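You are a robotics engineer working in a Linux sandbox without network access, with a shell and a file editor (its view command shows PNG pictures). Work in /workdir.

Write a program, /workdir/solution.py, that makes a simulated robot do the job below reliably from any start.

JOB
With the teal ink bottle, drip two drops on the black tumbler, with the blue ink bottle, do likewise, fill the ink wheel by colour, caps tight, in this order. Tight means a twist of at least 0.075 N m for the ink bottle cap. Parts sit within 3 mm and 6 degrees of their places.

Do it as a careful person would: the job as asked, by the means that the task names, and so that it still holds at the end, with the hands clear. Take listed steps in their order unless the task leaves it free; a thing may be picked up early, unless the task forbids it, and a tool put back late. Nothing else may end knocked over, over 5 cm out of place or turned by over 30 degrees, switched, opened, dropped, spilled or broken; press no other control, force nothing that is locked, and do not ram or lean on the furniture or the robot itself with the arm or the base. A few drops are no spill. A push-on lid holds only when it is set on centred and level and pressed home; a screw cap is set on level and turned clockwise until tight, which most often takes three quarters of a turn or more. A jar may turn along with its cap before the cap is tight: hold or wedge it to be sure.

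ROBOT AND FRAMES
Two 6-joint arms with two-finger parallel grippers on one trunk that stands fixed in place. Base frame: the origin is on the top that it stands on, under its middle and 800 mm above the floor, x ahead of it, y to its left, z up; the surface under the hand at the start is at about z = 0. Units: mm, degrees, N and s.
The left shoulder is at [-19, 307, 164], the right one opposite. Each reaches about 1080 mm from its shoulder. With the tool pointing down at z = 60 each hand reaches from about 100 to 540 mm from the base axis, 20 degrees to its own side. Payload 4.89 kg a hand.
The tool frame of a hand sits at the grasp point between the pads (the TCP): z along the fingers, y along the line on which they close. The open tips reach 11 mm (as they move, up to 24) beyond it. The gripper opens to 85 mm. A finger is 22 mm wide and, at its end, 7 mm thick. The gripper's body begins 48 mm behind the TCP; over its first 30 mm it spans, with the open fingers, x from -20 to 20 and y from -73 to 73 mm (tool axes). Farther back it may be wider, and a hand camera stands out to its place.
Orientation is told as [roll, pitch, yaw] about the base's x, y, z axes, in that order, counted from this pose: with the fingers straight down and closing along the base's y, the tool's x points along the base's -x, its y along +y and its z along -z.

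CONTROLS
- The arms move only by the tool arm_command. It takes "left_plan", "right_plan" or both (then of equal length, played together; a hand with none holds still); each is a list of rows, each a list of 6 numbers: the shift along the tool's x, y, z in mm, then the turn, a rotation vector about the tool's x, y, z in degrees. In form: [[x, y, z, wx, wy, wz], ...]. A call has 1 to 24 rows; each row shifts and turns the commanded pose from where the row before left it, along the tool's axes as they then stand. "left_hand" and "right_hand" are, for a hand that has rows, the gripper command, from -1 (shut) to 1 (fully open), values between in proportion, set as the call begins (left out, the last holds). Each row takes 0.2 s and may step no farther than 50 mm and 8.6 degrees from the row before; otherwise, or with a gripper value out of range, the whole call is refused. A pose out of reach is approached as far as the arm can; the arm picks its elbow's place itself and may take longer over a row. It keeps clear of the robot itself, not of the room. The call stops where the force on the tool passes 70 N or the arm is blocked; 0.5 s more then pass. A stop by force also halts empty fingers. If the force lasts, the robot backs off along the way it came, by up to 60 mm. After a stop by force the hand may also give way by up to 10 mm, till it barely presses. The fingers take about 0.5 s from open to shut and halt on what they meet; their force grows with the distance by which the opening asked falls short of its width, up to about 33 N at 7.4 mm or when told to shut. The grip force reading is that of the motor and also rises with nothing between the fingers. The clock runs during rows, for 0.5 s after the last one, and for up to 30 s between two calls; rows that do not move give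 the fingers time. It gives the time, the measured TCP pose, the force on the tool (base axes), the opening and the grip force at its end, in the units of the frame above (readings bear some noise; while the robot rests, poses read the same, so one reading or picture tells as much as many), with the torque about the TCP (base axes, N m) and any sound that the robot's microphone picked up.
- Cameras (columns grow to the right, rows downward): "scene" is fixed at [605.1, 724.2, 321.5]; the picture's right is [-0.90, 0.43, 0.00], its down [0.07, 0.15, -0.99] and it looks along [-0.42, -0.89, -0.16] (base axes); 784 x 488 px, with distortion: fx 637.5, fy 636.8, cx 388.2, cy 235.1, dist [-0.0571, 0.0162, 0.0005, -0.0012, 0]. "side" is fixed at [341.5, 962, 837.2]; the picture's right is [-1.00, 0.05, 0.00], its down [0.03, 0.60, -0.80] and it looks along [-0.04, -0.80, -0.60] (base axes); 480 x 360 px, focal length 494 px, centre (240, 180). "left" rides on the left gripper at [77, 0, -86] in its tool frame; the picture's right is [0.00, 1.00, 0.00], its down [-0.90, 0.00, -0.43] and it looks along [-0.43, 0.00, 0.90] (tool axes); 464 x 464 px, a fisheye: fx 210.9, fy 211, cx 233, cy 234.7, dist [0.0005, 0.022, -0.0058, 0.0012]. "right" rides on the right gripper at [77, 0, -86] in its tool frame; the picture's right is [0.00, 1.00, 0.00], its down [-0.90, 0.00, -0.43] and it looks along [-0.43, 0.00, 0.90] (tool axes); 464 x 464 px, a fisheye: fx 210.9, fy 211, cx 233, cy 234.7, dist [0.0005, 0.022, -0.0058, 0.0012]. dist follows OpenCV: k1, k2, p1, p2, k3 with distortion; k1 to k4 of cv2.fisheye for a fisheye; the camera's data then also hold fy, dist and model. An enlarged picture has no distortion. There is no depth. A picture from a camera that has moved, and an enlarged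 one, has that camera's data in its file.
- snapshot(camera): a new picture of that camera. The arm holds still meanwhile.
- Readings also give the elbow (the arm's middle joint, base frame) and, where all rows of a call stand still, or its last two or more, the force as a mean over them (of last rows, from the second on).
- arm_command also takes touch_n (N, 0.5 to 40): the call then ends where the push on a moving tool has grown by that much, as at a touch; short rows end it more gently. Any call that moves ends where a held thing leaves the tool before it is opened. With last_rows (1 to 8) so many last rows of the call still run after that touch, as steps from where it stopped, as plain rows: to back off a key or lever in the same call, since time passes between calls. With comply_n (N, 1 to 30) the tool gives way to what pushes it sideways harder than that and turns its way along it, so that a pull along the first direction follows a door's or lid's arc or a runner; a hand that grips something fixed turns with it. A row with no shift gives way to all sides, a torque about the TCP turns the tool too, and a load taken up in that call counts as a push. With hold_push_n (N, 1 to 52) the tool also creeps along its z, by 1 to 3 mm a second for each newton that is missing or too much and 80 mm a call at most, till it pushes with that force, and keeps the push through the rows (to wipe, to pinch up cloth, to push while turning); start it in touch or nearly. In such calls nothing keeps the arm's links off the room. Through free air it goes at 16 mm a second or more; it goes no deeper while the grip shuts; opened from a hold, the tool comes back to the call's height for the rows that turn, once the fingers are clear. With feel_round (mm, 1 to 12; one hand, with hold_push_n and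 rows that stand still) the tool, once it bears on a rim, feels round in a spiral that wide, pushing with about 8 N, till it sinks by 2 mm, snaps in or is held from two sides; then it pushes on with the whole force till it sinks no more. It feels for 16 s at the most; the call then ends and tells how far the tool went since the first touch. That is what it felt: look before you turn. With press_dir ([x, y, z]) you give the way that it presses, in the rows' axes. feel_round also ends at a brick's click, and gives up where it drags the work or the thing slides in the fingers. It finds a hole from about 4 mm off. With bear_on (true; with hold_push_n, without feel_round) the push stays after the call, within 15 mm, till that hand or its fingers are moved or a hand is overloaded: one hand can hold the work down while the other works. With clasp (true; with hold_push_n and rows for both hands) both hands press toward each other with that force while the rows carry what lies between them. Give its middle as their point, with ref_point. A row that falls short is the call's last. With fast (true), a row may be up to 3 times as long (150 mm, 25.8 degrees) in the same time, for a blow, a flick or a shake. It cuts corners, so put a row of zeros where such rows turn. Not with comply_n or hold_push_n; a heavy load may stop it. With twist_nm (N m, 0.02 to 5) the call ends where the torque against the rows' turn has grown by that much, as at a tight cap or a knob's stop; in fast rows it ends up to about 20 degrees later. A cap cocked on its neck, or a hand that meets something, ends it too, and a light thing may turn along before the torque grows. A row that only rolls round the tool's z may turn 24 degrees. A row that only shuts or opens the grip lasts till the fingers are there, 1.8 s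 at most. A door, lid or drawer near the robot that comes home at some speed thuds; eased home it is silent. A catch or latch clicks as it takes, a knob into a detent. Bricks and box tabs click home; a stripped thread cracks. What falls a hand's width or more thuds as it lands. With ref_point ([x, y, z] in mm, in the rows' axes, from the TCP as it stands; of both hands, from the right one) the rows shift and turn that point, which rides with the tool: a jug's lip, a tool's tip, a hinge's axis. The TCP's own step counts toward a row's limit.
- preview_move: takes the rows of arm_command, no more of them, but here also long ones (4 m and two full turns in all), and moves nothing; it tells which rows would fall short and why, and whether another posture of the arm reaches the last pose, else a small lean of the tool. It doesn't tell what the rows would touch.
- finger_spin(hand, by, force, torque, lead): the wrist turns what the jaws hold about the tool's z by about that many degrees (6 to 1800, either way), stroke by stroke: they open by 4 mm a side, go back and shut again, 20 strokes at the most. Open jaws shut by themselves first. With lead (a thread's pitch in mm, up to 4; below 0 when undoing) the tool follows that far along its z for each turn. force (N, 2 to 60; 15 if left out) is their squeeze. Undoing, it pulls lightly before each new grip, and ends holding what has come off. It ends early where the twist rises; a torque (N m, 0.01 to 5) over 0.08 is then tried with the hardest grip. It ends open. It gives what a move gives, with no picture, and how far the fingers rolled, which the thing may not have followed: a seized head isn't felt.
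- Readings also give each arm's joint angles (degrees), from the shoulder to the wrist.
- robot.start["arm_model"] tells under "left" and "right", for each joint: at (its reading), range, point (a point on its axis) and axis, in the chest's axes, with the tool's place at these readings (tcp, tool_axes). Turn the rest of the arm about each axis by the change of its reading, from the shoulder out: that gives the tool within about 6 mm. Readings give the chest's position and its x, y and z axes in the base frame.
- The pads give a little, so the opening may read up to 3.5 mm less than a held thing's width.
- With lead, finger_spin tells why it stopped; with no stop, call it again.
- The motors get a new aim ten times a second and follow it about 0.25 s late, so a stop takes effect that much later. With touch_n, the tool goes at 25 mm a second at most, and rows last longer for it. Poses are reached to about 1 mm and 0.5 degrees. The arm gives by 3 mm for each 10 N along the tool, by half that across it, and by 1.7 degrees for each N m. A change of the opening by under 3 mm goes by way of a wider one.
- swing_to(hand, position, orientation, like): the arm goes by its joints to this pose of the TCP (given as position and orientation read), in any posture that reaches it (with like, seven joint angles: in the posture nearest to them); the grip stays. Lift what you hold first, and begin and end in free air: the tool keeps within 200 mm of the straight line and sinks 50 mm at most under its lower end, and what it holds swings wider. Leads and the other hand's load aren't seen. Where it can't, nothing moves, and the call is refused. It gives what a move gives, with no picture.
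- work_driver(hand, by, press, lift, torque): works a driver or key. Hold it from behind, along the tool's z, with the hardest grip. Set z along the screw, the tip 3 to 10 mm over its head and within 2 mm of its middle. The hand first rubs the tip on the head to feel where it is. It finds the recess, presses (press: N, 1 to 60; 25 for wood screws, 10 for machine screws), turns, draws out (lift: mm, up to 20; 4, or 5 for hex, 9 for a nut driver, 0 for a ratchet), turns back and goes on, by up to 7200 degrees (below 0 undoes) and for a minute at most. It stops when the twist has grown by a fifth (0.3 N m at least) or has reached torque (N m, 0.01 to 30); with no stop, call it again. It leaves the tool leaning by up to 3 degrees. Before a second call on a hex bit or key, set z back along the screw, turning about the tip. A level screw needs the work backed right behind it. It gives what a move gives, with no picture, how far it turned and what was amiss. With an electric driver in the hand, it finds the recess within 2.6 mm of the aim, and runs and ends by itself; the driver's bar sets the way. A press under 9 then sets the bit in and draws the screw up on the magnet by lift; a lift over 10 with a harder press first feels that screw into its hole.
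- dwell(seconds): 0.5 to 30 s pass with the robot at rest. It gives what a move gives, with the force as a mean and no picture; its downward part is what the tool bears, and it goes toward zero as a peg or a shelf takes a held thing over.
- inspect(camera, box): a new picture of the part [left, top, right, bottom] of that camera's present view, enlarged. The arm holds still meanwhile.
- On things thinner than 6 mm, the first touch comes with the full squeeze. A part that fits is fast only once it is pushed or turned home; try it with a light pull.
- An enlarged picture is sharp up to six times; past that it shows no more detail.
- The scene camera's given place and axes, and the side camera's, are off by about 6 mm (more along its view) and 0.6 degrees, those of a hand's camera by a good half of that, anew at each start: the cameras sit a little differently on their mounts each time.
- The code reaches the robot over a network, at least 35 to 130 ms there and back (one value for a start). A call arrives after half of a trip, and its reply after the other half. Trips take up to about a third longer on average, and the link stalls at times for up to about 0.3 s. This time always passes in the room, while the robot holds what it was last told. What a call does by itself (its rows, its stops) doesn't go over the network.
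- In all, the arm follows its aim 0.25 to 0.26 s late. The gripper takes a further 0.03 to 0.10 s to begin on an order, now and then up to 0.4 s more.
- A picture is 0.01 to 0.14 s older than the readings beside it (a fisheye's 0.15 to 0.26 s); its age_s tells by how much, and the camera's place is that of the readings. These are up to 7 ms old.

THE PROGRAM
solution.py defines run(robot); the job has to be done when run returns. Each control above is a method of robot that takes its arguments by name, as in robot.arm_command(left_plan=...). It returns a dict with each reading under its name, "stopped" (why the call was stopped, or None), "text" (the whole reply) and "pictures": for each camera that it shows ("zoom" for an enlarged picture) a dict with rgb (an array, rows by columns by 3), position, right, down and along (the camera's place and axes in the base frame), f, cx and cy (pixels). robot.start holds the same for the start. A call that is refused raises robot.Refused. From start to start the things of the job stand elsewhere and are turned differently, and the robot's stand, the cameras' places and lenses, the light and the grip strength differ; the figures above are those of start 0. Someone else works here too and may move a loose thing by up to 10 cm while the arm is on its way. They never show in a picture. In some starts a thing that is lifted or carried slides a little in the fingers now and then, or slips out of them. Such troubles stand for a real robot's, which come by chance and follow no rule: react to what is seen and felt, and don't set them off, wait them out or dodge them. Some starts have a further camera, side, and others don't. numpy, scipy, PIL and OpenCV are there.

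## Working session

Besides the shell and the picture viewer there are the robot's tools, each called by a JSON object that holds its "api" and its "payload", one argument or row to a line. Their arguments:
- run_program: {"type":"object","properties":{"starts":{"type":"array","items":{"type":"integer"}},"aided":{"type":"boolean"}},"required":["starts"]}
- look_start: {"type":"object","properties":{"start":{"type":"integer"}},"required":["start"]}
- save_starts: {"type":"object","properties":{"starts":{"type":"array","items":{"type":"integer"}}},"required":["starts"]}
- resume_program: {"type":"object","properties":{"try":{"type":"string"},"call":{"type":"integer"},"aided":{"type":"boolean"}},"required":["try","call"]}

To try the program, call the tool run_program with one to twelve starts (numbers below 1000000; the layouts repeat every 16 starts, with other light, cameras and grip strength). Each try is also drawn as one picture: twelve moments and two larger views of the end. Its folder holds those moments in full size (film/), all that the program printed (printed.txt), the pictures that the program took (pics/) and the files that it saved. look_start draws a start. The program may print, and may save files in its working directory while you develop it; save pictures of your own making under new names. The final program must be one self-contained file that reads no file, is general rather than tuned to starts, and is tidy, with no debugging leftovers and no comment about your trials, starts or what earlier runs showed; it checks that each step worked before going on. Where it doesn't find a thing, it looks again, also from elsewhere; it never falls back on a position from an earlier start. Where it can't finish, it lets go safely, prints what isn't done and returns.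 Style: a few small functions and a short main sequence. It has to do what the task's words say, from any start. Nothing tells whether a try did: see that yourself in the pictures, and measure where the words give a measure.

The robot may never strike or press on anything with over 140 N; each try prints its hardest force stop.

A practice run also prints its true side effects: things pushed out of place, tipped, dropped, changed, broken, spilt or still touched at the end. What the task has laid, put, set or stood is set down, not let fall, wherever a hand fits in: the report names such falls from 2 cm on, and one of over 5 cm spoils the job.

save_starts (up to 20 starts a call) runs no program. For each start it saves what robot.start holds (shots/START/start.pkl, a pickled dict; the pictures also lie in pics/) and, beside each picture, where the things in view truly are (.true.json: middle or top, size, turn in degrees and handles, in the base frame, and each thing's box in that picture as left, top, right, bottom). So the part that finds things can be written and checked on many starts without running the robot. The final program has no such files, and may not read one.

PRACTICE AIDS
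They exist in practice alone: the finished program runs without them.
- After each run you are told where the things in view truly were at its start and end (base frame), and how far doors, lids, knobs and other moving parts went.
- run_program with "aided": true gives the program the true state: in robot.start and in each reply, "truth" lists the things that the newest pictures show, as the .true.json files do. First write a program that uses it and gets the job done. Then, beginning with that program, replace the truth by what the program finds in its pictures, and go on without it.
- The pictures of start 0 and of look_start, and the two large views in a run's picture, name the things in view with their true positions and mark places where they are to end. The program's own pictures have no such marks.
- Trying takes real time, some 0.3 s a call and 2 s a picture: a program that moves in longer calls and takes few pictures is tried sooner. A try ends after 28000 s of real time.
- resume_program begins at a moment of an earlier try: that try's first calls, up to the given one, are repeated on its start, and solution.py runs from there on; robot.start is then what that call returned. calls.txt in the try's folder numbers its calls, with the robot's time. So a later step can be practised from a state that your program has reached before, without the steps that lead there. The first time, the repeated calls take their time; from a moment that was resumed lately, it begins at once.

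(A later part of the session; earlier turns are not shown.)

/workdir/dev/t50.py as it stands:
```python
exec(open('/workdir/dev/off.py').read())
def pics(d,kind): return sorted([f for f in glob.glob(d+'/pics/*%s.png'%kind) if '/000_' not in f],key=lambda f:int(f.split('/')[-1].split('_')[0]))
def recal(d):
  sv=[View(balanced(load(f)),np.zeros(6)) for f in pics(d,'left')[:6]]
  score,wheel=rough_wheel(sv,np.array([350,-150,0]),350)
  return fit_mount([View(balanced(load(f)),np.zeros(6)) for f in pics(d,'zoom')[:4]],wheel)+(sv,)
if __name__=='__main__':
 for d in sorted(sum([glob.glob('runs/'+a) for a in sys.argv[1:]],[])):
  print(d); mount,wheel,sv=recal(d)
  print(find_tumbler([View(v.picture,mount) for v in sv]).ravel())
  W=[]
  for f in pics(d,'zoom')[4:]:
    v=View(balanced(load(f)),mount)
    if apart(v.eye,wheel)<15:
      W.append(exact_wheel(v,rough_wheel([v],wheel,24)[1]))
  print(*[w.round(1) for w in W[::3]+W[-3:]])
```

{"api": "run_program", "payload": {
  "starts": [160,161,162,163,165,166,167,170,171,172,173,174]
}}

```text
start 160: the program ran to its end; ended at 660 s after 412 calls; force stops 0; side effects: none; picture: runs/057_start160/film.png
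truly, at the start (base frame, mm): teal ink bottle middle [211.0, -151.0, 43.0], turned -71.0 degrees; black tumbler middle [350.0, 185.0, 96.0], turned 0.0 degrees; blue ink bottle middle [211.0, -208.0, 43.0], turned -70.0 degrees; red ink bottle middle [246.0, -96.0, 43.0], turned -132.0 degrees; orange ink bottle middle [275.0, -162.0, 43.0], turned -58.0 degrees; yellow ink bottle middle [385.0, -276.0, 43.0], turned -60.0 degrees; green ink bottle middle [269.0, -225.0, 43.0], turned -76.0 degrees; purple ink bottle middle [206.0, -267.0, 43.0], turned -97.0 degrees; pink ink bottle middle [209.0, -364.0, 43.0], turned -131.0 degrees; white ink bottle middle [179.0, -63.0, 43.0], turned -83.0 degrees; ink bottle cap middle [162.0, -125.0, 17.0], turned -90.0 degrees; ink bottle cap middle [162.0, -183.0, 17.0], turned -90.0 degrees; lid middle [535.0, -130.0, 83.0], turned -65.0 degrees; dial middle [550.0, -70.0, 48.0], turned to 0.0 degrees (shut 0.0, open 355.0); glitter jar middle [535.0, -130.0, 43.0], turned -65.0 degrees; lid middle [535.0, -205.0, 83.0], turned -92.0 degrees
truly, at the end (base frame, mm): teal ink bottle middle [471.0, -171.0, 55.0], turned -163.0 degrees; black tumbler middle [350.0, 184.0, 96.0], turned 180.0 degrees; blue ink bottle middle [446.0, -201.0, 55.0], turned -42.0 degrees; red ink bottle middle [374.0, -114.0, 55.0], turned -98.0 degrees; orange ink bottle middle [408.0, -95.0, 55.0], turned -57.0 degrees; yellow ink bottle middle [446.0, -102.0, 55.0], turned -129.0 degrees; green ink bottle middle [471.0, -132.0, 55.0], turned -66.0 degrees; purple ink bottle middle [408.0, -207.0, 55.0], turned -94.0 degrees; pink ink bottle middle [374.0, -188.0, 55.0], turned -82.0 degrees; white ink bottle middle [360.0, -151.0,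 55.0], turned -92.0 degrees; ink bottle cap middle [471.0, -171.0, 85.0], turned 58.0 degrees; ink bottle cap middle [446.0, -201.0, 85.0], turned 130.0 degrees; ink bottle cap middle [360.0, -151.0, 85.0], turned -92.0 degrees; ink bottle cap middle [374.0, -114.0, 85.0], turned -98.0 degrees; ink bottle cap middle [374.0, -188.0, 85.0], turned -82.0 degrees; ink bottle cap middle [408.0, -95.0, 85.0], turned -57.0 degrees
truly, parts that move: dial turns from 0 (shut) to 355 (open) degrees: 0 at the start, 0 to 0 on the way, 0 at the end; drive socket turns from 0 (shut) to 360 (open) degrees: 2326.1 at the start, 2326.1 to 4145.8 on the way, 4145.8 at the end; turner switch turns from -12 (shut) to 12 (open) degrees: 12 at the start, 12 to 12 on the way, 12 at the end
Done.

start 161: the program ran to its end; ended at 683 s after 403 calls; force stops 0; side effects: none; picture: runs/057_start161/film.png
truly, at the start (base frame, mm): teal ink bottle middle [226.0, -184.0, 43.0], turned -64.0 degrees; black tumbler middle [350.0, 135.0, 96.0], turned 0.0 degrees; blue ink bottle middle [212.0, -242.0, 43.0], turned -76.0 degrees; red ink bottle middle [305.0, -138.0, 43.0], turned 169.0 degrees; orange ink bottle middle [290.0, -211.0, 43.0], turned -80.0 degrees; yellow ink bottle middle [347.0, -312.0, 43.0], turned -107.0 degrees; green ink bottle middle [419.0, -337.0, 43.0], turned -70.0 degrees; purple ink bottle middle [237.0, -315.0, 43.0], turned -82.0 degrees; pink ink bottle middle [163.0, -322.0, 43.0], turned -93.0 degrees; white ink bottle middle [192.0, -119.0, 43.0], turned -79.0 degrees; ink bottle cap middle [174.0, -164.0, 17.0], turned -83.0 degrees; ink bottle cap middle [166.0, -212.0, 17.0], turned -96.0 degrees; ink bottle cap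 middle [237.0, -315.0, 73.0], turned -82.0 degrees; ink bottle cap middle [163.0, -322.0, 73.0], turned -93.0 degrees; lid middle [535.0, -180.0, 83.0], turned -65.0 degrees; ink bottle cap middle [299.0, -397.0, 73.0], turned -106.0 degrees
truly, at the end (base frame, mm): teal ink bottle middle [471.0, -220.0, 55.0], turned -158.0 degrees; black tumbler middle [350.0, 134.0, 96.0], turned 180.0 degrees; blue ink bottle middle [446.0, -250.0, 55.0], turned -27.0 degrees; red ink bottle middle [373.0, -165.0, 55.0], turned -156.0 degrees; orange ink bottle middle [407.0, -145.0, 55.0], turned -87.0 degrees; yellow ink bottle middle [445.0, -152.0, 55.0], turned -128.0 degrees; green ink bottle middle [471.0, -181.0, 55.0], turned -83.0 degrees; purple ink bottle middle [408.0, -257.0, 55.0], turned -90.0 degrees; pink ink bottle middle [374.0, -238.0, 55.0], turned 23.0 degrees; white ink bottle middle [360.0, -201.0, 55.0], turned -84.0 degrees; ink bottle cap middle [446.0, -250.0, 85.0], turned -162.0 degrees; ink bottle cap middle [471.0, -220.0, 85.0], turned 44.0 degrees; ink bottle cap middle [360.0, -201.0, 85.0], turned -84.0 degrees; ink bottle cap middle [374.0, -238.0, 85.0], turned 23.0 degrees; ink bottle cap middle [373.0, -165.0, 85.0], turned -156.0 degrees; ink bottle cap middle [408.0, -257.0, 85.0], turned -90.0 degrees
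truly, parts that move: dial turns from 0 (shut) to 355 (open) degrees: 0 at the start, 0 to 0 on the way, 0 at the end; drive socket turns from 0 (shut) to 360 (open) degrees: 2218 at the start, 2218 to 3673.9 on the way, 3673.9 at the end; turner switch turns from -12 (shut) to 12 (open) degrees: 12 at the start, 12 to 12 on the way, 12 at the end
Done.

start 162: the program ran to its end; ended at 683 s after 379 calls; force stops 0; side effects: none; picture: runs/057_start162/film.png
truly, at the start (base frame, mm): teal ink bottle middle [223.0, -201.0, 43.0], turned -82.0 degrees; black tumbler middle [350.0, 135.0, 96.0], turned 0.0 degrees; blue ink bottle middle [211.0, -258.0, 43.0], turned -70.0 degrees; red ink bottle middle [275.0, -173.0, 43.0], turned 78.0 degrees; orange ink bottle middle [363.0, -347.0, 43.0], turned -89.0 degrees; yellow ink bottle middle [297.0, -229.0, 43.0], turned -81.0 degrees; green ink bottle middle [283.0, -277.0, 43.0], turned -88.0 degrees; purple ink bottle middle [184.0, -313.0, 43.0], turned -62.0 degrees; pink ink bottle middle [234.0, -380.0, 43.0], turned 95.0 degrees; white ink bottle middle [187.0, -99.0, 43.0], turned -85.0 degrees; ink bottle cap middle [180.0, -166.0, 17.0], turned -101.0 degrees; ink bottle cap middle [162.0, -233.0, 17.0], turned -90.0 degrees; ink bottle cap middle [299.0, -397.0, 73.0], turned -106.0 degrees; ink bottle cap middle [234.0, -380.0, 73.0], turned 95.0 degrees; ink bottle cap middle [363.0, -347.0, 73.0], turned -89.0 degrees; ink bottle cap middle [283.0, -277.0, 73.0], turned -88.0 degrees
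truly, at the end (base frame, mm): teal ink bottle middle [472.0, -224.0, 55.0], turned -154.0 degrees; black tumbler middle [350.0, 134.0, 96.0], turned 180.0 degrees; blue ink bottle middle [446.0, -253.0, 55.0], turned -45.0 degrees; red ink bottle middle [376.0, -165.0, 55.0], turned 107.0 degrees; orange ink bottle middle [410.0, -147.0, 55.0], turned -117.0 degrees; yellow ink bottle middle [449.0, -154.0, 55.0], turned -64.0 degrees; green ink bottle middle [473.0, -184.0, 55.0], turned -177.0 degrees; purple ink bottle middle [408.0, -259.0, 55.0], turned -109.0 degrees; pink ink bottle middle [374.0, -239.0, 55.0], turned -158.0 degrees; white ink bottle middle [362.0, -201.0, 55.0], turned -92.0 degrees; ink bottle cap middle [472.0, -224.0, 85.0], turned 75.0 degrees; ink bottle cap middle [446.0, -253.0, 85.0], turned 140.0 degrees; ink bottle cap middle [362.0, -201.0, 85.0], turned -92.0 degrees; ink bottle cap middle [376.0, -165.0, 85.0], turned 107.0 degrees; ink bottle cap middle [374.0, -239.0, 85.0], turned -158.0 degrees; ink bottle cap middle [410.0, -147.0, 85.0], turned -117.0 degrees
truly, parts that move: drive socket turns from 0 (shut) to 360 (open) degrees: 360.2 at the start, 360.2 to 3799.4 on the way, 3799.4 at the end; turner switch turns from -12 (shut) to 12 (open) degrees: 12 at the start, 12 to 12 on the way, 12 at the end
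Not done: just 2 drops of blue ink

start 163: the program ran to its end; ended at 681 s after 401 calls; force stops 0; side effects: none; picture: runs/057_start163/film.png
truly, at the start (base frame, mm): teal ink bottle middle [211.0, -201.0, 43.0], turned -71.0 degrees; black tumbler middle [350.0, 135.0, 96.0], turned 0.0 degrees; blue ink bottle middle [229.0, -267.0, 43.0], turned 103.0 degrees; red ink bottle middle [285.0, -148.0, 43.0], turned -112.0 degrees; orange ink bottle middle [380.0, -323.0, 43.0], turned -82.0 degrees; yellow ink bottle middle [302.0, -270.0, 43.0], turned -87.0 degrees; green ink bottle middle [256.0, -326.0, 43.0], turned -86.0 degrees; purple ink bottle middle [201.0, -318.0, 43.0], turned -85.0 degrees; pink ink bottle middle [186.0, -387.0, 43.0], turned -52.0 degrees; white ink bottle middle [183.0, -105.0, 43.0], turned -110.0 degrees; ink bottle cap middle [162.0, -175.0, 17.0], turned -90.0 degrees; ink bottle cap middle [162.0, -243.0, 17.0], turned -93.0 degrees; ink bottle cap middle [201.0, -318.0, 73.0], turned -85.0 degrees; ink bottle cap middle [256.0, -326.0, 73.0], turned -86.0 degrees; ink bottle cap middle [186.0, -387.0, 73.0], turned -52.0 degrees; ink bottle cap middle [302.0, -270.0, 73.0], turned -87.0 degrees
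truly, at the end (base frame, mm): teal ink bottle middle [471.0, -221.0, 55.0], turned -165.0 degrees; black tumbler middle [350.0, 134.0, 96.0], turned 180.0 degrees; blue ink bottle middle [446.0, -251.0, 55.0], turned 129.0 degrees; red ink bottle middle [374.0, -164.0, 55.0], turned -91.0 degrees; orange ink bottle middle [408.0, -145.0, 55.0], turned -63.0 degrees; yellow ink bottle middle [446.0, -152.0, 55.0], turned -89.0 degrees; green ink bottle middle [471.0, -182.0, 55.0], turned -138.0 degrees; purple ink bottle middle [408.0, -257.0, 55.0], turned -91.0 degrees; pink ink bottle middle [374.0, -238.0, 55.0], turned 64.0 degrees; white ink bottle middle [361.0, -201.0, 55.0], turned -105.0 degrees; ink bottle cap middle [446.0, -251.0, 85.0], turned 141.0 degrees; ink bottle cap middle [471.0, -221.0, 85.0], turned 36.0 degrees; ink bottle cap middle [361.0, -201.0, 85.0], turned -105.0 degrees; ink bottle cap middle [374.0, -238.0, 85.0], turned 64.0 degrees; ink bottle cap middle [374.0, -164.0, 85.0], turned -91.0 degrees; ink bottle cap middle [408.0, -257.0, 85.0], turned -91.0 degrees
truly, parts that move: drive socket turns from 0 (shut) to 360 (open) degrees: 607.1 at the start, 607.1 to 3828.2 on the way, 3828.2 at the end; turner switch turns from -12 (shut) to 12 (open) degrees: 12 at the start, 12 to 12 on the way, 12 at the end
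Done.

start 165: the program ran to its end; ended at 658 s after 395 calls; force stops 0; side effects: none; picture: runs/057_start165/film.png
truly, at the start (base frame, mm): teal ink bottle middle [224.0, -153.0, 43.0], turned -77.0 degrees; black tumbler middle [350.0, 185.0, 96.0], turned 0.0 degrees; blue ink bottle middle [217.0, -203.0, 43.0], turned -77.0 degrees; red ink bottle middle [243.0, -95.0, 43.0], turned -123.0 degrees; orange ink bottle middle [343.0, -280.0, 43.0], turned -33.0 degrees; yellow ink bottle middle [300.0, -185.0, 43.0], turned -94.0 degrees; green ink bottle middle [261.0, -278.0, 43.0], turned 132.0 degrees; purple ink bottle middle [184.0, -272.0, 43.0], turned -109.0 degrees; pink ink bottle middle [205.0, -361.0, 43.0], turned -116.0 degrees; white ink bottle middle [185.0, -60.0, 43.0], turned -57.0 degrees; ink bottle cap middle [178.0, -122.0, 17.0], turned -96.0 degrees; ink bottle cap middle [172.0, -173.0, 17.0], turned -96.0 degrees; white tumbler middle [675.0, -389.0, 285.0], turned -90.0 degrees; ink bottle cap middle [299.0, -347.0, 73.0], turned -106.0 degrees; lid middle [535.0, -130.0, 83.0], turned -65.0 degrees; pink foam arm middle [675.0, -385.0, 175.0], turned -90.0 degrees
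truly, at the end (base frame, mm): teal ink bottle middle [471.0, -172.0, 55.0], turned -172.0 degrees; black tumbler middle [350.0, 184.0, 96.0], turned 180.0 degrees; blue ink bottle middle [446.0, -201.0, 55.0], turned -48.0 degrees; red ink bottle middle [375.0, -115.0, 55.0], turned -91.0 degrees; orange ink bottle middle [408.0, -95.0, 55.0], turned 20.0 degrees; yellow ink bottle middle [447.0, -102.0, 55.0], turned -91.0 degrees; green ink bottle middle [472.0, -132.0, 55.0], turned 75.0 degrees; purple ink bottle middle [408.0, -207.0, 55.0], turned -105.0 degrees; pink ink bottle middle [375.0, -188.0, 55.0], turned -63.0 degrees; white ink bottle middle [361.0, -151.0, 55.0], turned -58.0 degrees; ink bottle cap middle [446.0, -201.0, 85.0], turned 134.0 degrees; ink bottle cap middle [471.0, -172.0, 85.0], turned 55.0 degrees; ink bottle cap middle [361.0, -151.0, 85.0], turned -58.0 degrees; ink bottle cap middle [375.0, -188.0, 85.0], turned -63.0 degrees; ink bottle cap middle [375.0, -115.0, 85.0], turned -91.0 degrees; ink bottle cap middle [408.0, -207.0, 85.0], turned -105.0 degrees
truly, parts that move: dial turns from 0 (shut) to 355 (open) degrees: 0 at the start, 0 to 0 on the way, 0 at the end; drive socket turns from 0 (shut) to 360 (open) degrees: 2359.6 at the start, 2359.6 to 4034 on the way, 4034 at the end
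Done.

start 166: the program ran to its end; ended at 812 s after 468 calls; force stops 0; side effects: none; picture: runs/057_start166/film.png
truly, at the start (base frame, mm): teal ink bottle middle [211.0, -201.0, 43.0], turned -71.0 degrees; black tumbler middle [350.0, 135.0, 96.0], turned 0.0 degrees; blue ink bottle middle [211.0, -258.0, 43.0], turned -70.0 degrees; red ink bottle middle [289.0, -163.0, 43.0], turned 6.0 degrees; orange ink bottle middle [285.0, -217.0, 43.0], turned 136.0 degrees; yellow ink bottle middle [361.0, -337.0, 43.0], turned -89.0 degrees; green ink bottle middle [270.0, -273.0, 43.0], turned -77.0 degrees; purple ink bottle middle [154.0, -296.0, 43.0], turned -72.0 degrees; pink ink bottle middle [215.0, -377.0, 43.0], turned -105.0 degrees; white ink bottle middle [196.0, -129.0, 43.0], turned -98.0 degrees; ink bottle cap middle [162.0, -175.0, 17.0], turned -90.0 degrees; ink bottle cap middle [162.0, -233.0, 17.0], turned -90.0 degrees; ink bottle cap middle [270.0, -273.0, 73.0], turned -77.0 degrees; ink bottle cap middle [215.0, -377.0, 73.0], turned -105.0 degrees; ink bottle cap middle [285.0, -217.0, 73.0], turned 136.0 degrees; ink bottle cap middle [154.0, -296.0, 73.0], turned -72.0 degrees
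truly, at the end (base frame, mm): teal ink bottle middle [472.0, -221.0, 55.0], turned -136.0 degrees; black tumbler middle [350.0, 134.0, 96.0], turned 0.0 degrees; blue ink bottle middle [447.0, -251.0, 55.0], turned -109.0 degrees; red ink bottle middle [374.0, -165.0, 55.0], turned 22.0 degrees; orange ink bottle middle [408.0, -145.0, 55.0], turned 137.0 degrees; yellow ink bottle middle [447.0, -152.0, 55.0], turned -150.0 degrees; green ink bottle middle [472.0, -182.0, 55.0], turned -64.0 degrees; purple ink bottle middle [408.0, -257.0, 55.0], turned -117.0 degrees; pink ink bottle middle [375.0, -238.0, 55.0], turned 29.0 degrees; white ink bottle middle [361.0, -201.0, 55.0], turned -90.0 degrees; ink bottle cap middle [472.0, -221.0, 85.0], turned 82.0 degrees; ink bottle cap middle [447.0, -251.0, 85.0], turned 122.0 degrees; ink bottle cap middle [361.0, -201.0, 85.0], turned -90.0 degrees; ink bottle cap middle [374.0, -165.0, 85.0], turned 22.0 degrees; ink bottle cap middle [375.0, -238.0, 85.0], turned 29.0 degrees; ink bottle cap middle [408.0, -145.0, 85.0], turned 137.0 degrees
truly, parts that move: drive socket turns from 0 (shut) to 360 (open) degrees: 324.2 at the start, 324.2 to 6023.8 on the way, 6023.8 at the end; dial turns from 0 (shut) to 355 (open) degrees: 0 at the start, 0 to 0 on the way, 0 at the end
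Trouble: stopped in row 6 (left hand): the held thing left the tool; the commanded pose is now the measured one
Not done: just 2 drops of teal ink

start 167: the program ran to its end; ended at 723 s after 453 calls; force stops 0; side effects: none; picture: runs/057_start167/film.png
truly, at the start (base frame, mm): teal ink bottle middle [211.0, -204.0, 43.0], turned -68.0 degrees; black tumbler middle [350.0, 135.0, 96.0], turned 0.0 degrees; blue ink bottle middle [207.0, -263.0, 43.0], turned -64.0 degrees; red ink bottle middle [291.0, -146.0, 43.0], turned 134.0 degrees; orange ink bottle middle [400.0, -348.0, 43.0], turned -63.0 degrees; yellow ink bottle middle [264.0, -220.0, 43.0], turned -86.0 degrees; green ink bottle middle [325.0, -329.0, 43.0], turned -64.0 degrees; purple ink bottle middle [152.0, -339.0, 43.0], turned -71.0 degrees; pink ink bottle middle [189.0, -410.0, 43.0], turned -124.0 degrees; white ink bottle middle [193.0, -124.0, 43.0], turned -85.0 degrees; ink bottle cap middle [161.0, -180.0, 17.0], turned -87.0 degrees; ink bottle cap middle [156.0, -244.0, 17.0], turned -83.0 degrees; lid middle [535.0, -180.0, 83.0], turned -65.0 degrees; dial middle [550.0, -120.0, 48.0], turned to 0.0 degrees (shut 0.0, open 355.0); ink bottle cap middle [325.0, -329.0, 73.0], turned -64.0 degrees; ink bottle cap middle [299.0, -397.0, 73.0], turned -106.0 degrees
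truly, at the end (base frame, mm): teal ink bottle middle [471.0, -221.0, 55.0], turned -138.0 degrees; black tumbler middle [350.0, 134.0, 96.0], turned 0.0 degrees; blue ink bottle middle [445.0, -251.0, 55.0], turned -50.0 degrees; red ink bottle middle [373.0, -164.0, 55.0], turned 161.0 degrees; orange ink bottle middle [407.0, -145.0, 55.0], turned -36.0 degrees; yellow ink bottle middle [446.0, -152.0, 55.0], turned -89.0 degrees; green ink bottle middle [471.0, -182.0, 55.0], turned -152.0 degrees; purple ink bottle middle [407.0, -257.0, 55.0], turned 59.0 degrees; pink ink bottle middle [373.0, -238.0, 55.0], turned -15.0 degrees; white ink bottle middle [360.0, -201.0, 55.0], turned -91.0 degrees; ink bottle cap middle [471.0, -221.0, 85.0], turned 48.0 degrees; ink bottle cap middle [445.0, -251.0, 85.0], turned 138.0 degrees; ink bottle cap middle [360.0, -201.0, 85.0], turned -91.0 degrees; ink bottle cap middle [373.0, -238.0, 85.0], turned -15.0 degrees; ink bottle cap middle [373.0, -164.0, 85.0], turned 161.0 degrees; ink bottle cap middle [407.0, -257.0, 85.0], turned 59.0 degrees
truly, parts that move: dial turns from 0 (shut) to 355 (open) degrees: 0 at the start, 0 to 0 on the way, 0 at the end; drive socket turns from 0 (shut) to 360 (open) degrees: 594.5 at the start, 594.5 to 4103.2 on the way, 4103.2 at the end; turner switch turns from -12 (shut) to 12 (open) degrees: 12 at the start, 12 to 12 on the way, 12 at the end
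Done.

start 170: the program ran to its end; ended at 682 s after 410 calls; force stops 0; side effects: none; picture: runs/057_start170/film.png
truly, at the start (base frame, mm): teal ink bottle middle [211.0, -201.0, 43.0], turned -71.0 degrees; black tumbler middle [350.0, 135.0, 96.0], turned 0.0 degrees; blue ink bottle middle [227.0, -276.0, 43.0], turned -69.0 degrees; red ink bottle middle [279.0, -148.0, 43.0], turned -98.0 degrees; orange ink bottle middle [390.0, -333.0, 43.0], turned -44.0 degrees; yellow ink bottle middle [294.0, -239.0, 43.0], turned -122.0 degrees; green ink bottle middle [321.0, -343.0, 43.0], turned 80.0 degrees; purple ink bottle middle [157.0, -302.0, 43.0], turned -97.0 degrees; pink ink bottle middle [187.0, -413.0, 43.0], turned -103.0 degrees; white ink bottle middle [187.0, -132.0, 43.0], turned -86.0 degrees; ink bottle cap middle [162.0, -175.0, 17.0], turned -90.0 degrees; ink bottle cap middle [178.0, -253.0, 17.0], turned -88.0 degrees; ink bottle cap middle [321.0, -343.0, 73.0], turned 80.0 degrees; ink bottle cap middle [390.0, -333.0, 73.0], turned -44.0 degrees; ink bottle cap middle [299.0, -397.0, 73.0], turned -106.0 degrees; ink bottle cap middle [294.0, -239.0, 73.0], turned -122.0 degrees
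truly, at the end (base frame, mm): teal ink bottle middle [472.0, -220.0, 55.0], turned -162.0 degrees; black tumbler middle [350.0, 134.0, 96.0], turned 180.0 degrees; blue ink bottle middle [447.0, -250.0, 55.0], turned -45.0 degrees; red ink bottle middle [375.0, -164.0, 55.0], turned -64.0 degrees; orange ink bottle middle [409.0, -145.0, 55.0], turned -77.0 degrees; yellow ink bottle middle [447.0, -152.0, 55.0], turned -120.0 degrees; green ink bottle middle [472.0, -181.0, 55.0], turned 150.0 degrees; purple ink bottle middle [409.0, -257.0, 55.0], turned -135.0 degrees; pink ink bottle middle [375.0, -238.0, 55.0], turned 11.0 degrees; white ink bottle middle [361.0, -201.0, 55.0], turned -92.0 degrees; ink bottle cap middle [472.0, -220.0, 85.0], turned 39.0 degrees; ink bottle cap middle [447.0, -250.0, 85.0], turned 141.0 degrees; ink bottle cap middle [361.0, -201.0, 85.0], turned -92.0 degrees; ink bottle cap middle [375.0, -238.0, 85.0], turned 11.0 degrees; ink bottle cap middle [375.0, -164.0, 85.0], turned -64.0 degrees; ink bottle cap middle [409.0, -257.0, 85.0], turned -135.0 degrees
truly, parts that move: drive socket turns from 0 (shut) to 360 (open) degrees: 341.8 at the start, 341.8 to 3595.3 on the way, 3595.3 at the end; turner switch turns from -12 (shut) to 12 (open) degrees: 12 at the start, 12 to 12 on the way, 12 at the end
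Done.

start 171: the program ran to its end; ended at 657 s after 404 calls; force stops 0; side effects: none; picture: runs/057_start171/film.png
truly, at the start (base frame, mm): teal ink bottle middle [226.0, -210.0, 43.0], turned -168.0 degrees; black tumbler middle [350.0, 135.0, 96.0], turned 0.0 degrees; blue ink bottle middle [246.0, -271.0, 43.0], turned -169.0 degrees; red ink bottle middle [307.0, -132.0, 43.0], turned -96.0 degrees; orange ink bottle middle [283.0, -209.0, 43.0], turned -87.0 degrees; yellow ink bottle middle [365.0, -324.0, 43.0], turned -105.0 degrees; green ink bottle middle [299.0, -329.0, 43.0], turned -173.0 degrees; purple ink bottle middle [251.0, -320.0, 43.0], turned 98.0 degrees; pink ink bottle middle [165.0, -308.0, 43.0], turned -105.0 degrees; white ink bottle middle [186.0, -119.0, 43.0], turned -52.0 degrees; ink bottle cap middle [159.0, -188.0, 17.0], turned -89.0 degrees; ink bottle cap middle [162.0, -233.0, 17.0], turned -90.0 degrees; ink bottle cap middle [299.0, -329.0, 73.0], turned -173.0 degrees; ink bottle cap middle [299.0, -397.0, 73.0], turned -106.0 degrees; ink bottle cap middle [365.0, -324.0, 73.0], turned -105.0 degrees; ink bottle cap middle [251.0, -320.0, 73.0], turned 98.0 degrees
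truly, at the end (base frame, mm): teal ink bottle middle [470.0, -222.0, 55.0], turned 96.0 degrees; black tumbler middle [350.0, 134.0, 96.0], turned 180.0 degrees; blue ink bottle middle [445.0, -251.0, 55.0], turned -133.0 degrees; red ink bottle middle [373.0, -165.0, 55.0], turned -67.0 degrees; orange ink bottle middle [407.0, -145.0, 55.0], turned -90.0 degrees; yellow ink bottle middle [445.0, -152.0, 55.0], turned -93.0 degrees; green ink bottle middle [471.0, -183.0, 55.0], turned 166.0 degrees; purple ink bottle middle [406.0, -258.0, 55.0], turned 133.0 degrees; pink ink bottle middle [373.0, -238.0, 55.0], turned -95.0 degrees; white ink bottle middle [360.0, -201.0, 55.0], turned -49.0 degrees; ink bottle cap middle [470.0, -222.0, 85.0], turned 49.0 degrees; ink bottle cap middle [445.0, -251.0, 85.0], turned 140.0 degrees; ink bottle cap middle [360.0, -201.0, 85.0], turned -49.0 degrees; ink bottle cap middle [373.0, -238.0, 85.0], turned -95.0 degrees; ink bottle cap middle [373.0, -165.0, 85.0], turned -67.0 degrees; ink bottle cap middle [406.0, -258.0, 85.0], turned 133.0 degrees
truly, parts that move: drive socket turns from 0 (shut) to 360 (open) degrees: 2432 at the start, 2432 to 4211.9 on the way, 4211.9 at the end; turner switch turns from -12 (shut) to 12 (open) degrees: 12 at the start, 12 to 12 on the way, 12 at the end
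Done.

start 172: the program ran to its end; ended at 705 s after 428 calls; force stops 0; side effects: none; picture: runs/057_start172/film.png
truly, at the start (base frame, mm): teal ink bottle middle [215.0, -200.0, 43.0], turned -72.0 degrees; black tumbler middle [350.0, 135.0, 96.0], turned 0.0 degrees; blue ink bottle middle [206.0, -254.0, 43.0], turned -70.0 degrees; red ink bottle middle [297.0, -142.0, 43.0], turned -142.0 degrees; orange ink bottle middle [274.0, -198.0, 43.0], turned -85.0 degrees; yellow ink bottle middle [345.0, -324.0, 43.0], turned -14.0 degrees; green ink bottle middle [290.0, -264.0, 43.0], turned -96.0 degrees; purple ink bottle middle [207.0, -316.0, 43.0], turned -89.0 degrees; pink ink bottle middle [238.0, -409.0, 13.0], turned -93.0 degrees; white ink bottle middle [232.0, -142.0, 43.0], turned -84.0 degrees; ink bottle cap middle [167.0, -173.0, 17.0], turned -91.0 degrees; ink bottle cap middle [157.0, -229.0, 17.0], turned -90.0 degrees; lid middle [535.0, -180.0, 83.0], turned -65.0 degrees; dial middle [550.0, -120.0, 48.0], turned to 0.0 degrees (shut 0.0, open 355.0); glitter jar middle [535.0, -180.0, 43.0], turned -65.0 degrees; kitchen timer middle [550.0, -120.0, 17.0], turned -90.0 degrees
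truly, at the end (base frame, mm): teal ink bottle middle [470.0, -221.0, 55.0], turned -166.0 degrees; black tumbler middle [350.0, 134.0, 96.0], turned -180.0 degrees; blue ink bottle middle [445.0, -251.0, 55.0], turned -46.0 degrees; red ink bottle middle [373.0, -164.0, 55.0], turned -109.0 degrees; orange ink bottle middle [407.0, -145.0, 55.0], turned -92.0 degrees; yellow ink bottle middle [445.0, -152.0, 55.0], turned -91.0 degrees; green ink bottle middle [470.0, -182.0, 55.0], turned -91.0 degrees; purple ink bottle middle [407.0, -258.0, 55.0], turned -119.0 degrees; pink ink bottle middle [373.0, -238.0, 55.0], turned 8.0 degrees; white ink bottle middle [360.0, -201.0, 55.0], turned -91.0 degrees; ink bottle cap middle [470.0, -221.0, 85.0], turned 38.0 degrees; ink bottle cap middle [445.0, -251.0, 85.0], turned 139.0 degrees; ink bottle cap middle [360.0, -201.0, 85.0], turned -91.0 degrees; ink bottle cap middle [373.0, -164.0, 85.0], turned -109.0 degrees; ink bottle cap middle [373.0, -238.0, 85.0], turned 8.0 degrees; ink bottle cap middle [407.0, -145.0, 85.0], turned -92.0 degrees
truly, parts that move: dial turns from 0 (shut) to 355 (open) degrees: 0 at the start, 0 to 0 on the way, 0 at the end; heat gun switch slides from 0 (shut) to 16 (open) mm: 0 at the start, 0 to 0 on the way, 0 at the end; drive socket turns from 0 (shut) to 360 (open) degrees: 363.1 at the start, 363.1 to 3881.8 on the way, 3881.8 at the end
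Done.

start 173: the program ran to its end; ended at 700 s after 403 calls; force stops 0; side effects: none; picture: runs/057_start173/film.png
truly, at the start (base frame, mm): teal ink bottle middle [208.0, -203.0, 43.0], turned -68.0 degrees; black tumbler middle [350.0, 135.0, 96.0], turned 0.0 degrees; blue ink bottle middle [245.0, -273.0, 43.0], turned 71.0 degrees; red ink bottle middle [285.0, -165.0, 43.0], turned 113.0 degrees; orange ink bottle middle [264.0, -219.0, 43.0], turned -79.0 degrees; yellow ink bottle middle [294.0, -274.0, 43.0], turned -92.0 degrees; green ink bottle middle [423.0, -329.0, 43.0], turned 163.0 degrees; purple ink bottle middle [217.0, -331.0, 43.0], turned -67.0 degrees; pink ink bottle middle [176.0, -394.0, 43.0], turned 95.0 degrees; white ink bottle middle [194.0, -87.0, 43.0], turned -57.0 degrees; ink bottle cap middle [158.0, -179.0, 17.0], turned -87.0 degrees; ink bottle cap middle [162.0, -233.0, 17.0], turned -90.0 degrees; ink bottle cap middle [299.0, -397.0, 73.0], turned -106.0 degrees; ink bottle cap middle [217.0, -331.0, 73.0], turned -67.0 degrees; ink bottle cap middle [176.0, -394.0, 73.0], turned 95.0 degrees; ink bottle cap middle [294.0, -274.0, 73.0], turned -92.0 degrees
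truly, at the end (base frame, mm): teal ink bottle middle [469.0, -222.0, 55.0], turned -76.0 degrees; black tumbler middle [350.0, 134.0, 96.0], turned -179.0 degrees; blue ink bottle middle [443.0, -251.0, 55.0], turned 110.0 degrees; red ink bottle middle [372.0, -164.0, 55.0], turned 149.0 degrees; orange ink bottle middle [407.0, -145.0, 55.0], turned -92.0 degrees; yellow ink bottle middle [445.0, -152.0, 55.0], turned -108.0 degrees; green ink bottle middle [468.0, -182.0, 55.0], turned 90.0 degrees; purple ink bottle middle [405.0, -257.0, 55.0], turned -47.0 degrees; pink ink bottle middle [371.0, -237.0, 55.0], turned -151.0 degrees; white ink bottle middle [359.0, -200.0, 55.0], turned -151.0 degrees; ink bottle cap middle [469.0, -222.0, 85.0], turned 40.0 degrees; ink bottle cap middle [443.0, -251.0, 85.0], turned 140.0 degrees; ink bottle cap middle [359.0, -200.0, 85.0], turned -151.0 degrees; ink bottle cap middle [371.0, -237.0, 85.0], turned -151.0 degrees; ink bottle cap middle [372.0, -164.0, 85.0], turned 149.0 degrees; ink bottle cap middle [405.0, -257.0, 85.0], turned -47.0 degrees
truly, parts that move: drive socket turns from 0 (shut) to 360 (open) degrees: 362.2 at the start, 362.2 to 3778.6 on the way, 3778.6 at the end
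Done.

start 174: the program ran to its end; ended at 655 s after 377 calls; force stops 0; side effects: none; picture: runs/057_start174/film.png
truly, at the start (base frame, mm): teal ink bottle middle [216.0, -198.0, 43.0], turned -72.0 degrees; black tumbler middle [350.0, 135.0, 96.0], turned 0.0 degrees; blue ink bottle middle [213.0, -272.0, 43.0], turned -67.0 degrees; red ink bottle middle [290.0, -178.0, 43.0], turned -104.0 degrees; orange ink bottle middle [384.0, -341.0, 43.0], turned -95.0 degrees; yellow ink bottle middle [293.0, -271.0, 43.0], turned -122.0 degrees; green ink bottle middle [272.0, -333.0, 43.0], turned 30.0 degrees; purple ink bottle middle [216.0, -327.0, 43.0], turned 5.0 degrees; pink ink bottle middle [221.0, -404.0, 43.0], turned 8.0 degrees; white ink bottle middle [215.0, -146.0, 43.0], turned -102.0 degrees; ink bottle cap middle [167.0, -171.0, 17.0], turned -91.0 degrees; ink bottle cap middle [163.0, -250.0, 17.0], turned -86.0 degrees; ink bottle cap middle [290.0, -178.0, 73.0], turned -104.0 degrees; heat gun switch middle [368.0, -563.0, 49.0], slid to 0.0 (shut 0.0, open 16.0); white tumbler middle [675.0, -439.0, 285.0], turned -90.0 degrees; lid middle [535.0, -180.0, 83.0], turned -65.0 degrees
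truly, at the end (base frame, mm): teal ink bottle middle [471.0, -221.0, 55.0], turned -160.0 degrees; black tumbler middle [350.0, 134.0, 96.0], turned -180.0 degrees; blue ink bottle middle [446.0, -251.0, 55.0], turned -40.0 degrees; red ink bottle middle [374.0, -165.0, 55.0], turned -76.0 degrees; orange ink bottle middle [408.0, -145.0, 55.0], turned -41.0 degrees; yellow ink bottle middle [446.0, -152.0, 55.0], turned -121.0 degrees; green ink bottle middle [471.0, -182.0, 55.0], turned 1.0 degrees; purple ink bottle middle [408.0, -257.0, 55.0], turned 8.0 degrees; pink ink bottle middle [374.0, -238.0, 55.0], turned 12.0 degrees; white ink bottle middle [361.0, -201.0, 55.0], turned -96.0 degrees; ink bottle cap middle [446.0, -251.0, 85.0], turned 124.0 degrees; ink bottle cap middle [471.0, -221.0, 85.0], turned 55.0 degrees; ink bottle cap middle [361.0, -201.0, 85.0], turned -95.0 degrees; ink bottle cap middle [374.0, -238.0, 85.0], turned 12.0 degrees; ink bottle cap middle [374.0, -165.0, 85.0], turned -76.0 degrees; ink bottle cap middle [408.0, -257.0, 85.0], turned 8.0 degrees
truly, parts that move: heat gun switch slides from 0 (shut) to 16 (open) mm: 0 at the start, 0 to 0 on the way, 0 at the end; drive socket turns from 0 (shut) to 360 (open) degrees: 377 at the start, 377 to 3786.2 on the way, 3786.2 at the end; dial turns from 0 (shut) to 355 (open) degrees: 0 at the start, 0 to 0 on the way, 0 at the end; turner switch turns from -12 (shut) to 12 (open) degrees: 12 at the start, 12 to 12 on the way, 12 at the end
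Done.
```

```bash
cd /workdir && cp solution.py dev/final_057.py && python3 dev/t49.py '057_*' && python3 dev/t54.py '057_*'; cat dev/wrap.py dev/x6.py; ls dev runs | head -300 | tr '\n' ' '
```

```text
runs/057_start160 32 32 [5, 9, 4, 8]
runs/057_start161 22 22 [3, 6, 3, 4]
runs/057_start162 21 21 [3, 3, 3, 6]
runs/057_start163 24 24 [5, 4, 6, 3]
runs/057_start165 30 30 [6, 6, 6, 6]
runs/057_start166 23 23 [3, 6, 2]
runs/057_start167 33 33 [7, 8, 8, 4]
runs/057_start170 21 21 [2, 4, 3, 6]
runs/057_start171 34 34 [8, 6, 8, 6]
runs/057_start172 25 25 [6, 4, 6, 3]
runs/057_start173 18 18 [2, 4, 2, 4]
runs/057_start174 24 24 [5, 4, 5, 4]
 160  11.2    82 (0.64) | 12.1   143 (0.53) | 12.5   113 (0.30) | 15.2   180 (0.39) [452. 199.]
 161  12.8    81 (0.67) | 10.4   137 (0.55) | 11.8   102 (0.28) | 14.0   203 (0.32) [444. 199.]
 162   7.9    57 (0.42) | 11.3   153 (0.52) |  9.3   104 (0.31) |  9.0   182 (0.37) [449. 193.]
 163   7.3    55 (0.43) | 10.4   136 (0.59) |  9.5    92 (0.35) | 10.9   189 (0.36) [442. 199.]
 165   9.1    62 (0.44) | 13.3   146 (0.42) | 11.1   105 (0.29) | 13.1   186 (0.35) [451. 195.]
 166  11.7    60 (0.40) | 10.9   145 (0.57) | 11.6   112 (0.43) [441. 192.]
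 167  11.3    74 (0.66) |  9.7   137 (0.57) |  9.2    98 (0.30) | 10.7   188 (0.34) [437. 197.]
 170   8.8    57 (0.36) | 13.8   159 (0.54) | 11.6   102 (0.28) |  9.4   179 (0.33) [445. 197.]
 171   8.7    57 (0.40) | 10.2   139 (0.50) | 12.9   100 (0.28) | 12.3   180 (0.34) [450. 195.]
 172   7.8    55 (0.33) |  7.1   135 (0.53) |  8.5    93 (0.27) | 12.0   215 (0.33) [448. 199.]
 173   8.4    50 (0.39) |  9.5   145 (0.53) |  9.2    94 (0.29) |  8.3   187 (0.32) [444. 197.]
 174   7.9    53 (0.41) | 11.1   138 (0.54) |  7.2    92 (0.32) | 13.5   199 (0.41) [443. 195.]

# ---- DEV
import pickle, base64, json, time as _time
np.set_printoptions(suppress=True, linewidth=220, precision=2)
_LOG = []
def log(*a):
    with open('log.txt', 'a') as f:
        print(*[round(float(x), 2) if isinstance(x, (float, np.floating)) else np.array(x) if isinstance(x, list) and x and isinstance(x[0], (float, np.floating)) else x for x in a], file=f)
class Spy:
    def __init__(s, r, n=0): s.r = r; s.start = r.start; s.Refused = r.Refused; s.n = n; s.truth = {}; s.note(r.start)
    def note(s, o):
        if 'truth' in o:
            with open('truth.jsonl', 'a') as f: print(json.dumps([s.n, o['truth']]), file=f)
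            s.truth = o['truth']
    def __getattr__(s, name):
        def call(**k):
            o = getattr(s.r, name)(**k); s.n += 1; s.note(o)
            k = {a: len(b) if a.endswith('plan') else round((b + 1) * 42.5, 1) if a.endswith('_hand') else b for a, b in k.items()}
            if 'left_position' in o:
                log('  #%d' % s.n, name[:5], ' '.join('%s=%s' % (a.replace('left_', ''), b) for a, b in k.items()), 't', o['time_s'], o['left_position'], o['left_orientation'], 'F', o['left_force'], 'M', o['left_moment'][2], 'w', o['left_width'], 'g', o['left_grip_force'], 'q7', o['left_joint angles'][6], 'STOP ' + str(o['stopped'])[:150] if o['stopped'] else '', {a: b for a, b in o.items() if not a.startswith(('left', 'right', 'chest', 'stopped')) and a not in ('text', 'pictures', 'truth', 'time_s', 'arm_model')} or '')
            else: log('  #%d' % s.n, name)
            return o
        return call
def work(hand, bench):
    for ink in INKS:
        if bench.drops.count(ink) < DROPS:
            drip(hand, bench, ink)
    hand.travel(np.array([350 + 77, 135, 260.]), (0, 0, 0), 260)
    for _ in range(6):
        hand.glance(); log('film'); hand.robot.dwell(seconds=3.5)
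    print(bench.drops)
dev: bright.py build.sh cal.py cal2.py cam.py cams2.py e20.py e21.py e22.py e23.py e24.py e25.py e26.py e27.py e28.py e29.py e30.py e31.py ed.py final_052.py final_054.py final_057.py kin.py last.sh lib0.py mock.py mont.py moved.py off.py show.py sm.sh summ.py summ2.py surveys.pkl t1.py t10.py t11.py t12.py t13.py t14.py t15.py t16.py t17.py t18.py t19.py t2.py t20.py t21.py t22.py t23.py t24.py t25.py t26.py t27.py t28.py t29.py t3.py t30.py t31.py t32.py t33.py t4.py t40.py t41.py t42.py t43.py t44.py t45.py t46.py t47.py t48.py t49.py t5.py t50.py t51.py t52.py t53.py t54.py t6.py t7.py t8.py t9.py unused.py vis.py wrap.py x1.py x2.py x3.py x4.py x5.py x6.py x7.py x8.py x9.py zoom.py  runs: 002_start2 003_start2 005_start2 006_start2 007_start2 008_start2 009_start2 010_start2 011_start2 012_start2 013_start2 014_start2 015_start2 016_start2 017_start2 018_start12 018_start16 018_start2 019_start2 020_start17 020_start28 021_start18 022_start18 023_start32 023_start33 023_start35 023_start44 024_start33 025_start34 025_start36 025_start37 025_start38 025_start40 025_start41 025_start42 025_start43 026_start42 027_start42 028_start42 029_start42 030_start42 031_start39 031_start43 031_start44 031_start45 031_start46 031_start47 031_start48 031_start49 031_start51 031_start58 031_start59 031_start60 032_start39 032_start45 032_start49 032_start52 032_start55 032_start58 032_start61 032_start67 033_start61 034_start67 035_start45 035_start50 035_start53 035_start54 035_start56 035_start61 035_start67 035_start76 036_start54 037_start54 038_start54 039_start45 039_start50 039_start57 039_start61 039_start62 039_start63 039_start67 039_start76 040_start63 041_start65 041_start68 041_start71 041_start74 041_start77 041_start79 041_start83 041_start92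 042_start79 043_start83 044_start83 045_start83 046_start65 047_start61 048_start65 049_start61 049_start65 049_start71 049_start76 049_start83 049_start92 050_start76 051_start76 052_start100 052_start101 052_start102 052_start103 052_start96 052_start97 052_start98 052_start99 053_start102 054_start104 054_start105 054_start106 054_start107 054_start108 054_start109 054_start110 054_start111 054_start112 054_start117 054_start131 054_start146 055_start107 055_start109 056_start109 057_start160 057_start161 057_start162 057_start163 057_start165 057_start166 057_start167 057_start170 057_start171 057_start172 057_start173 057_start174 
```

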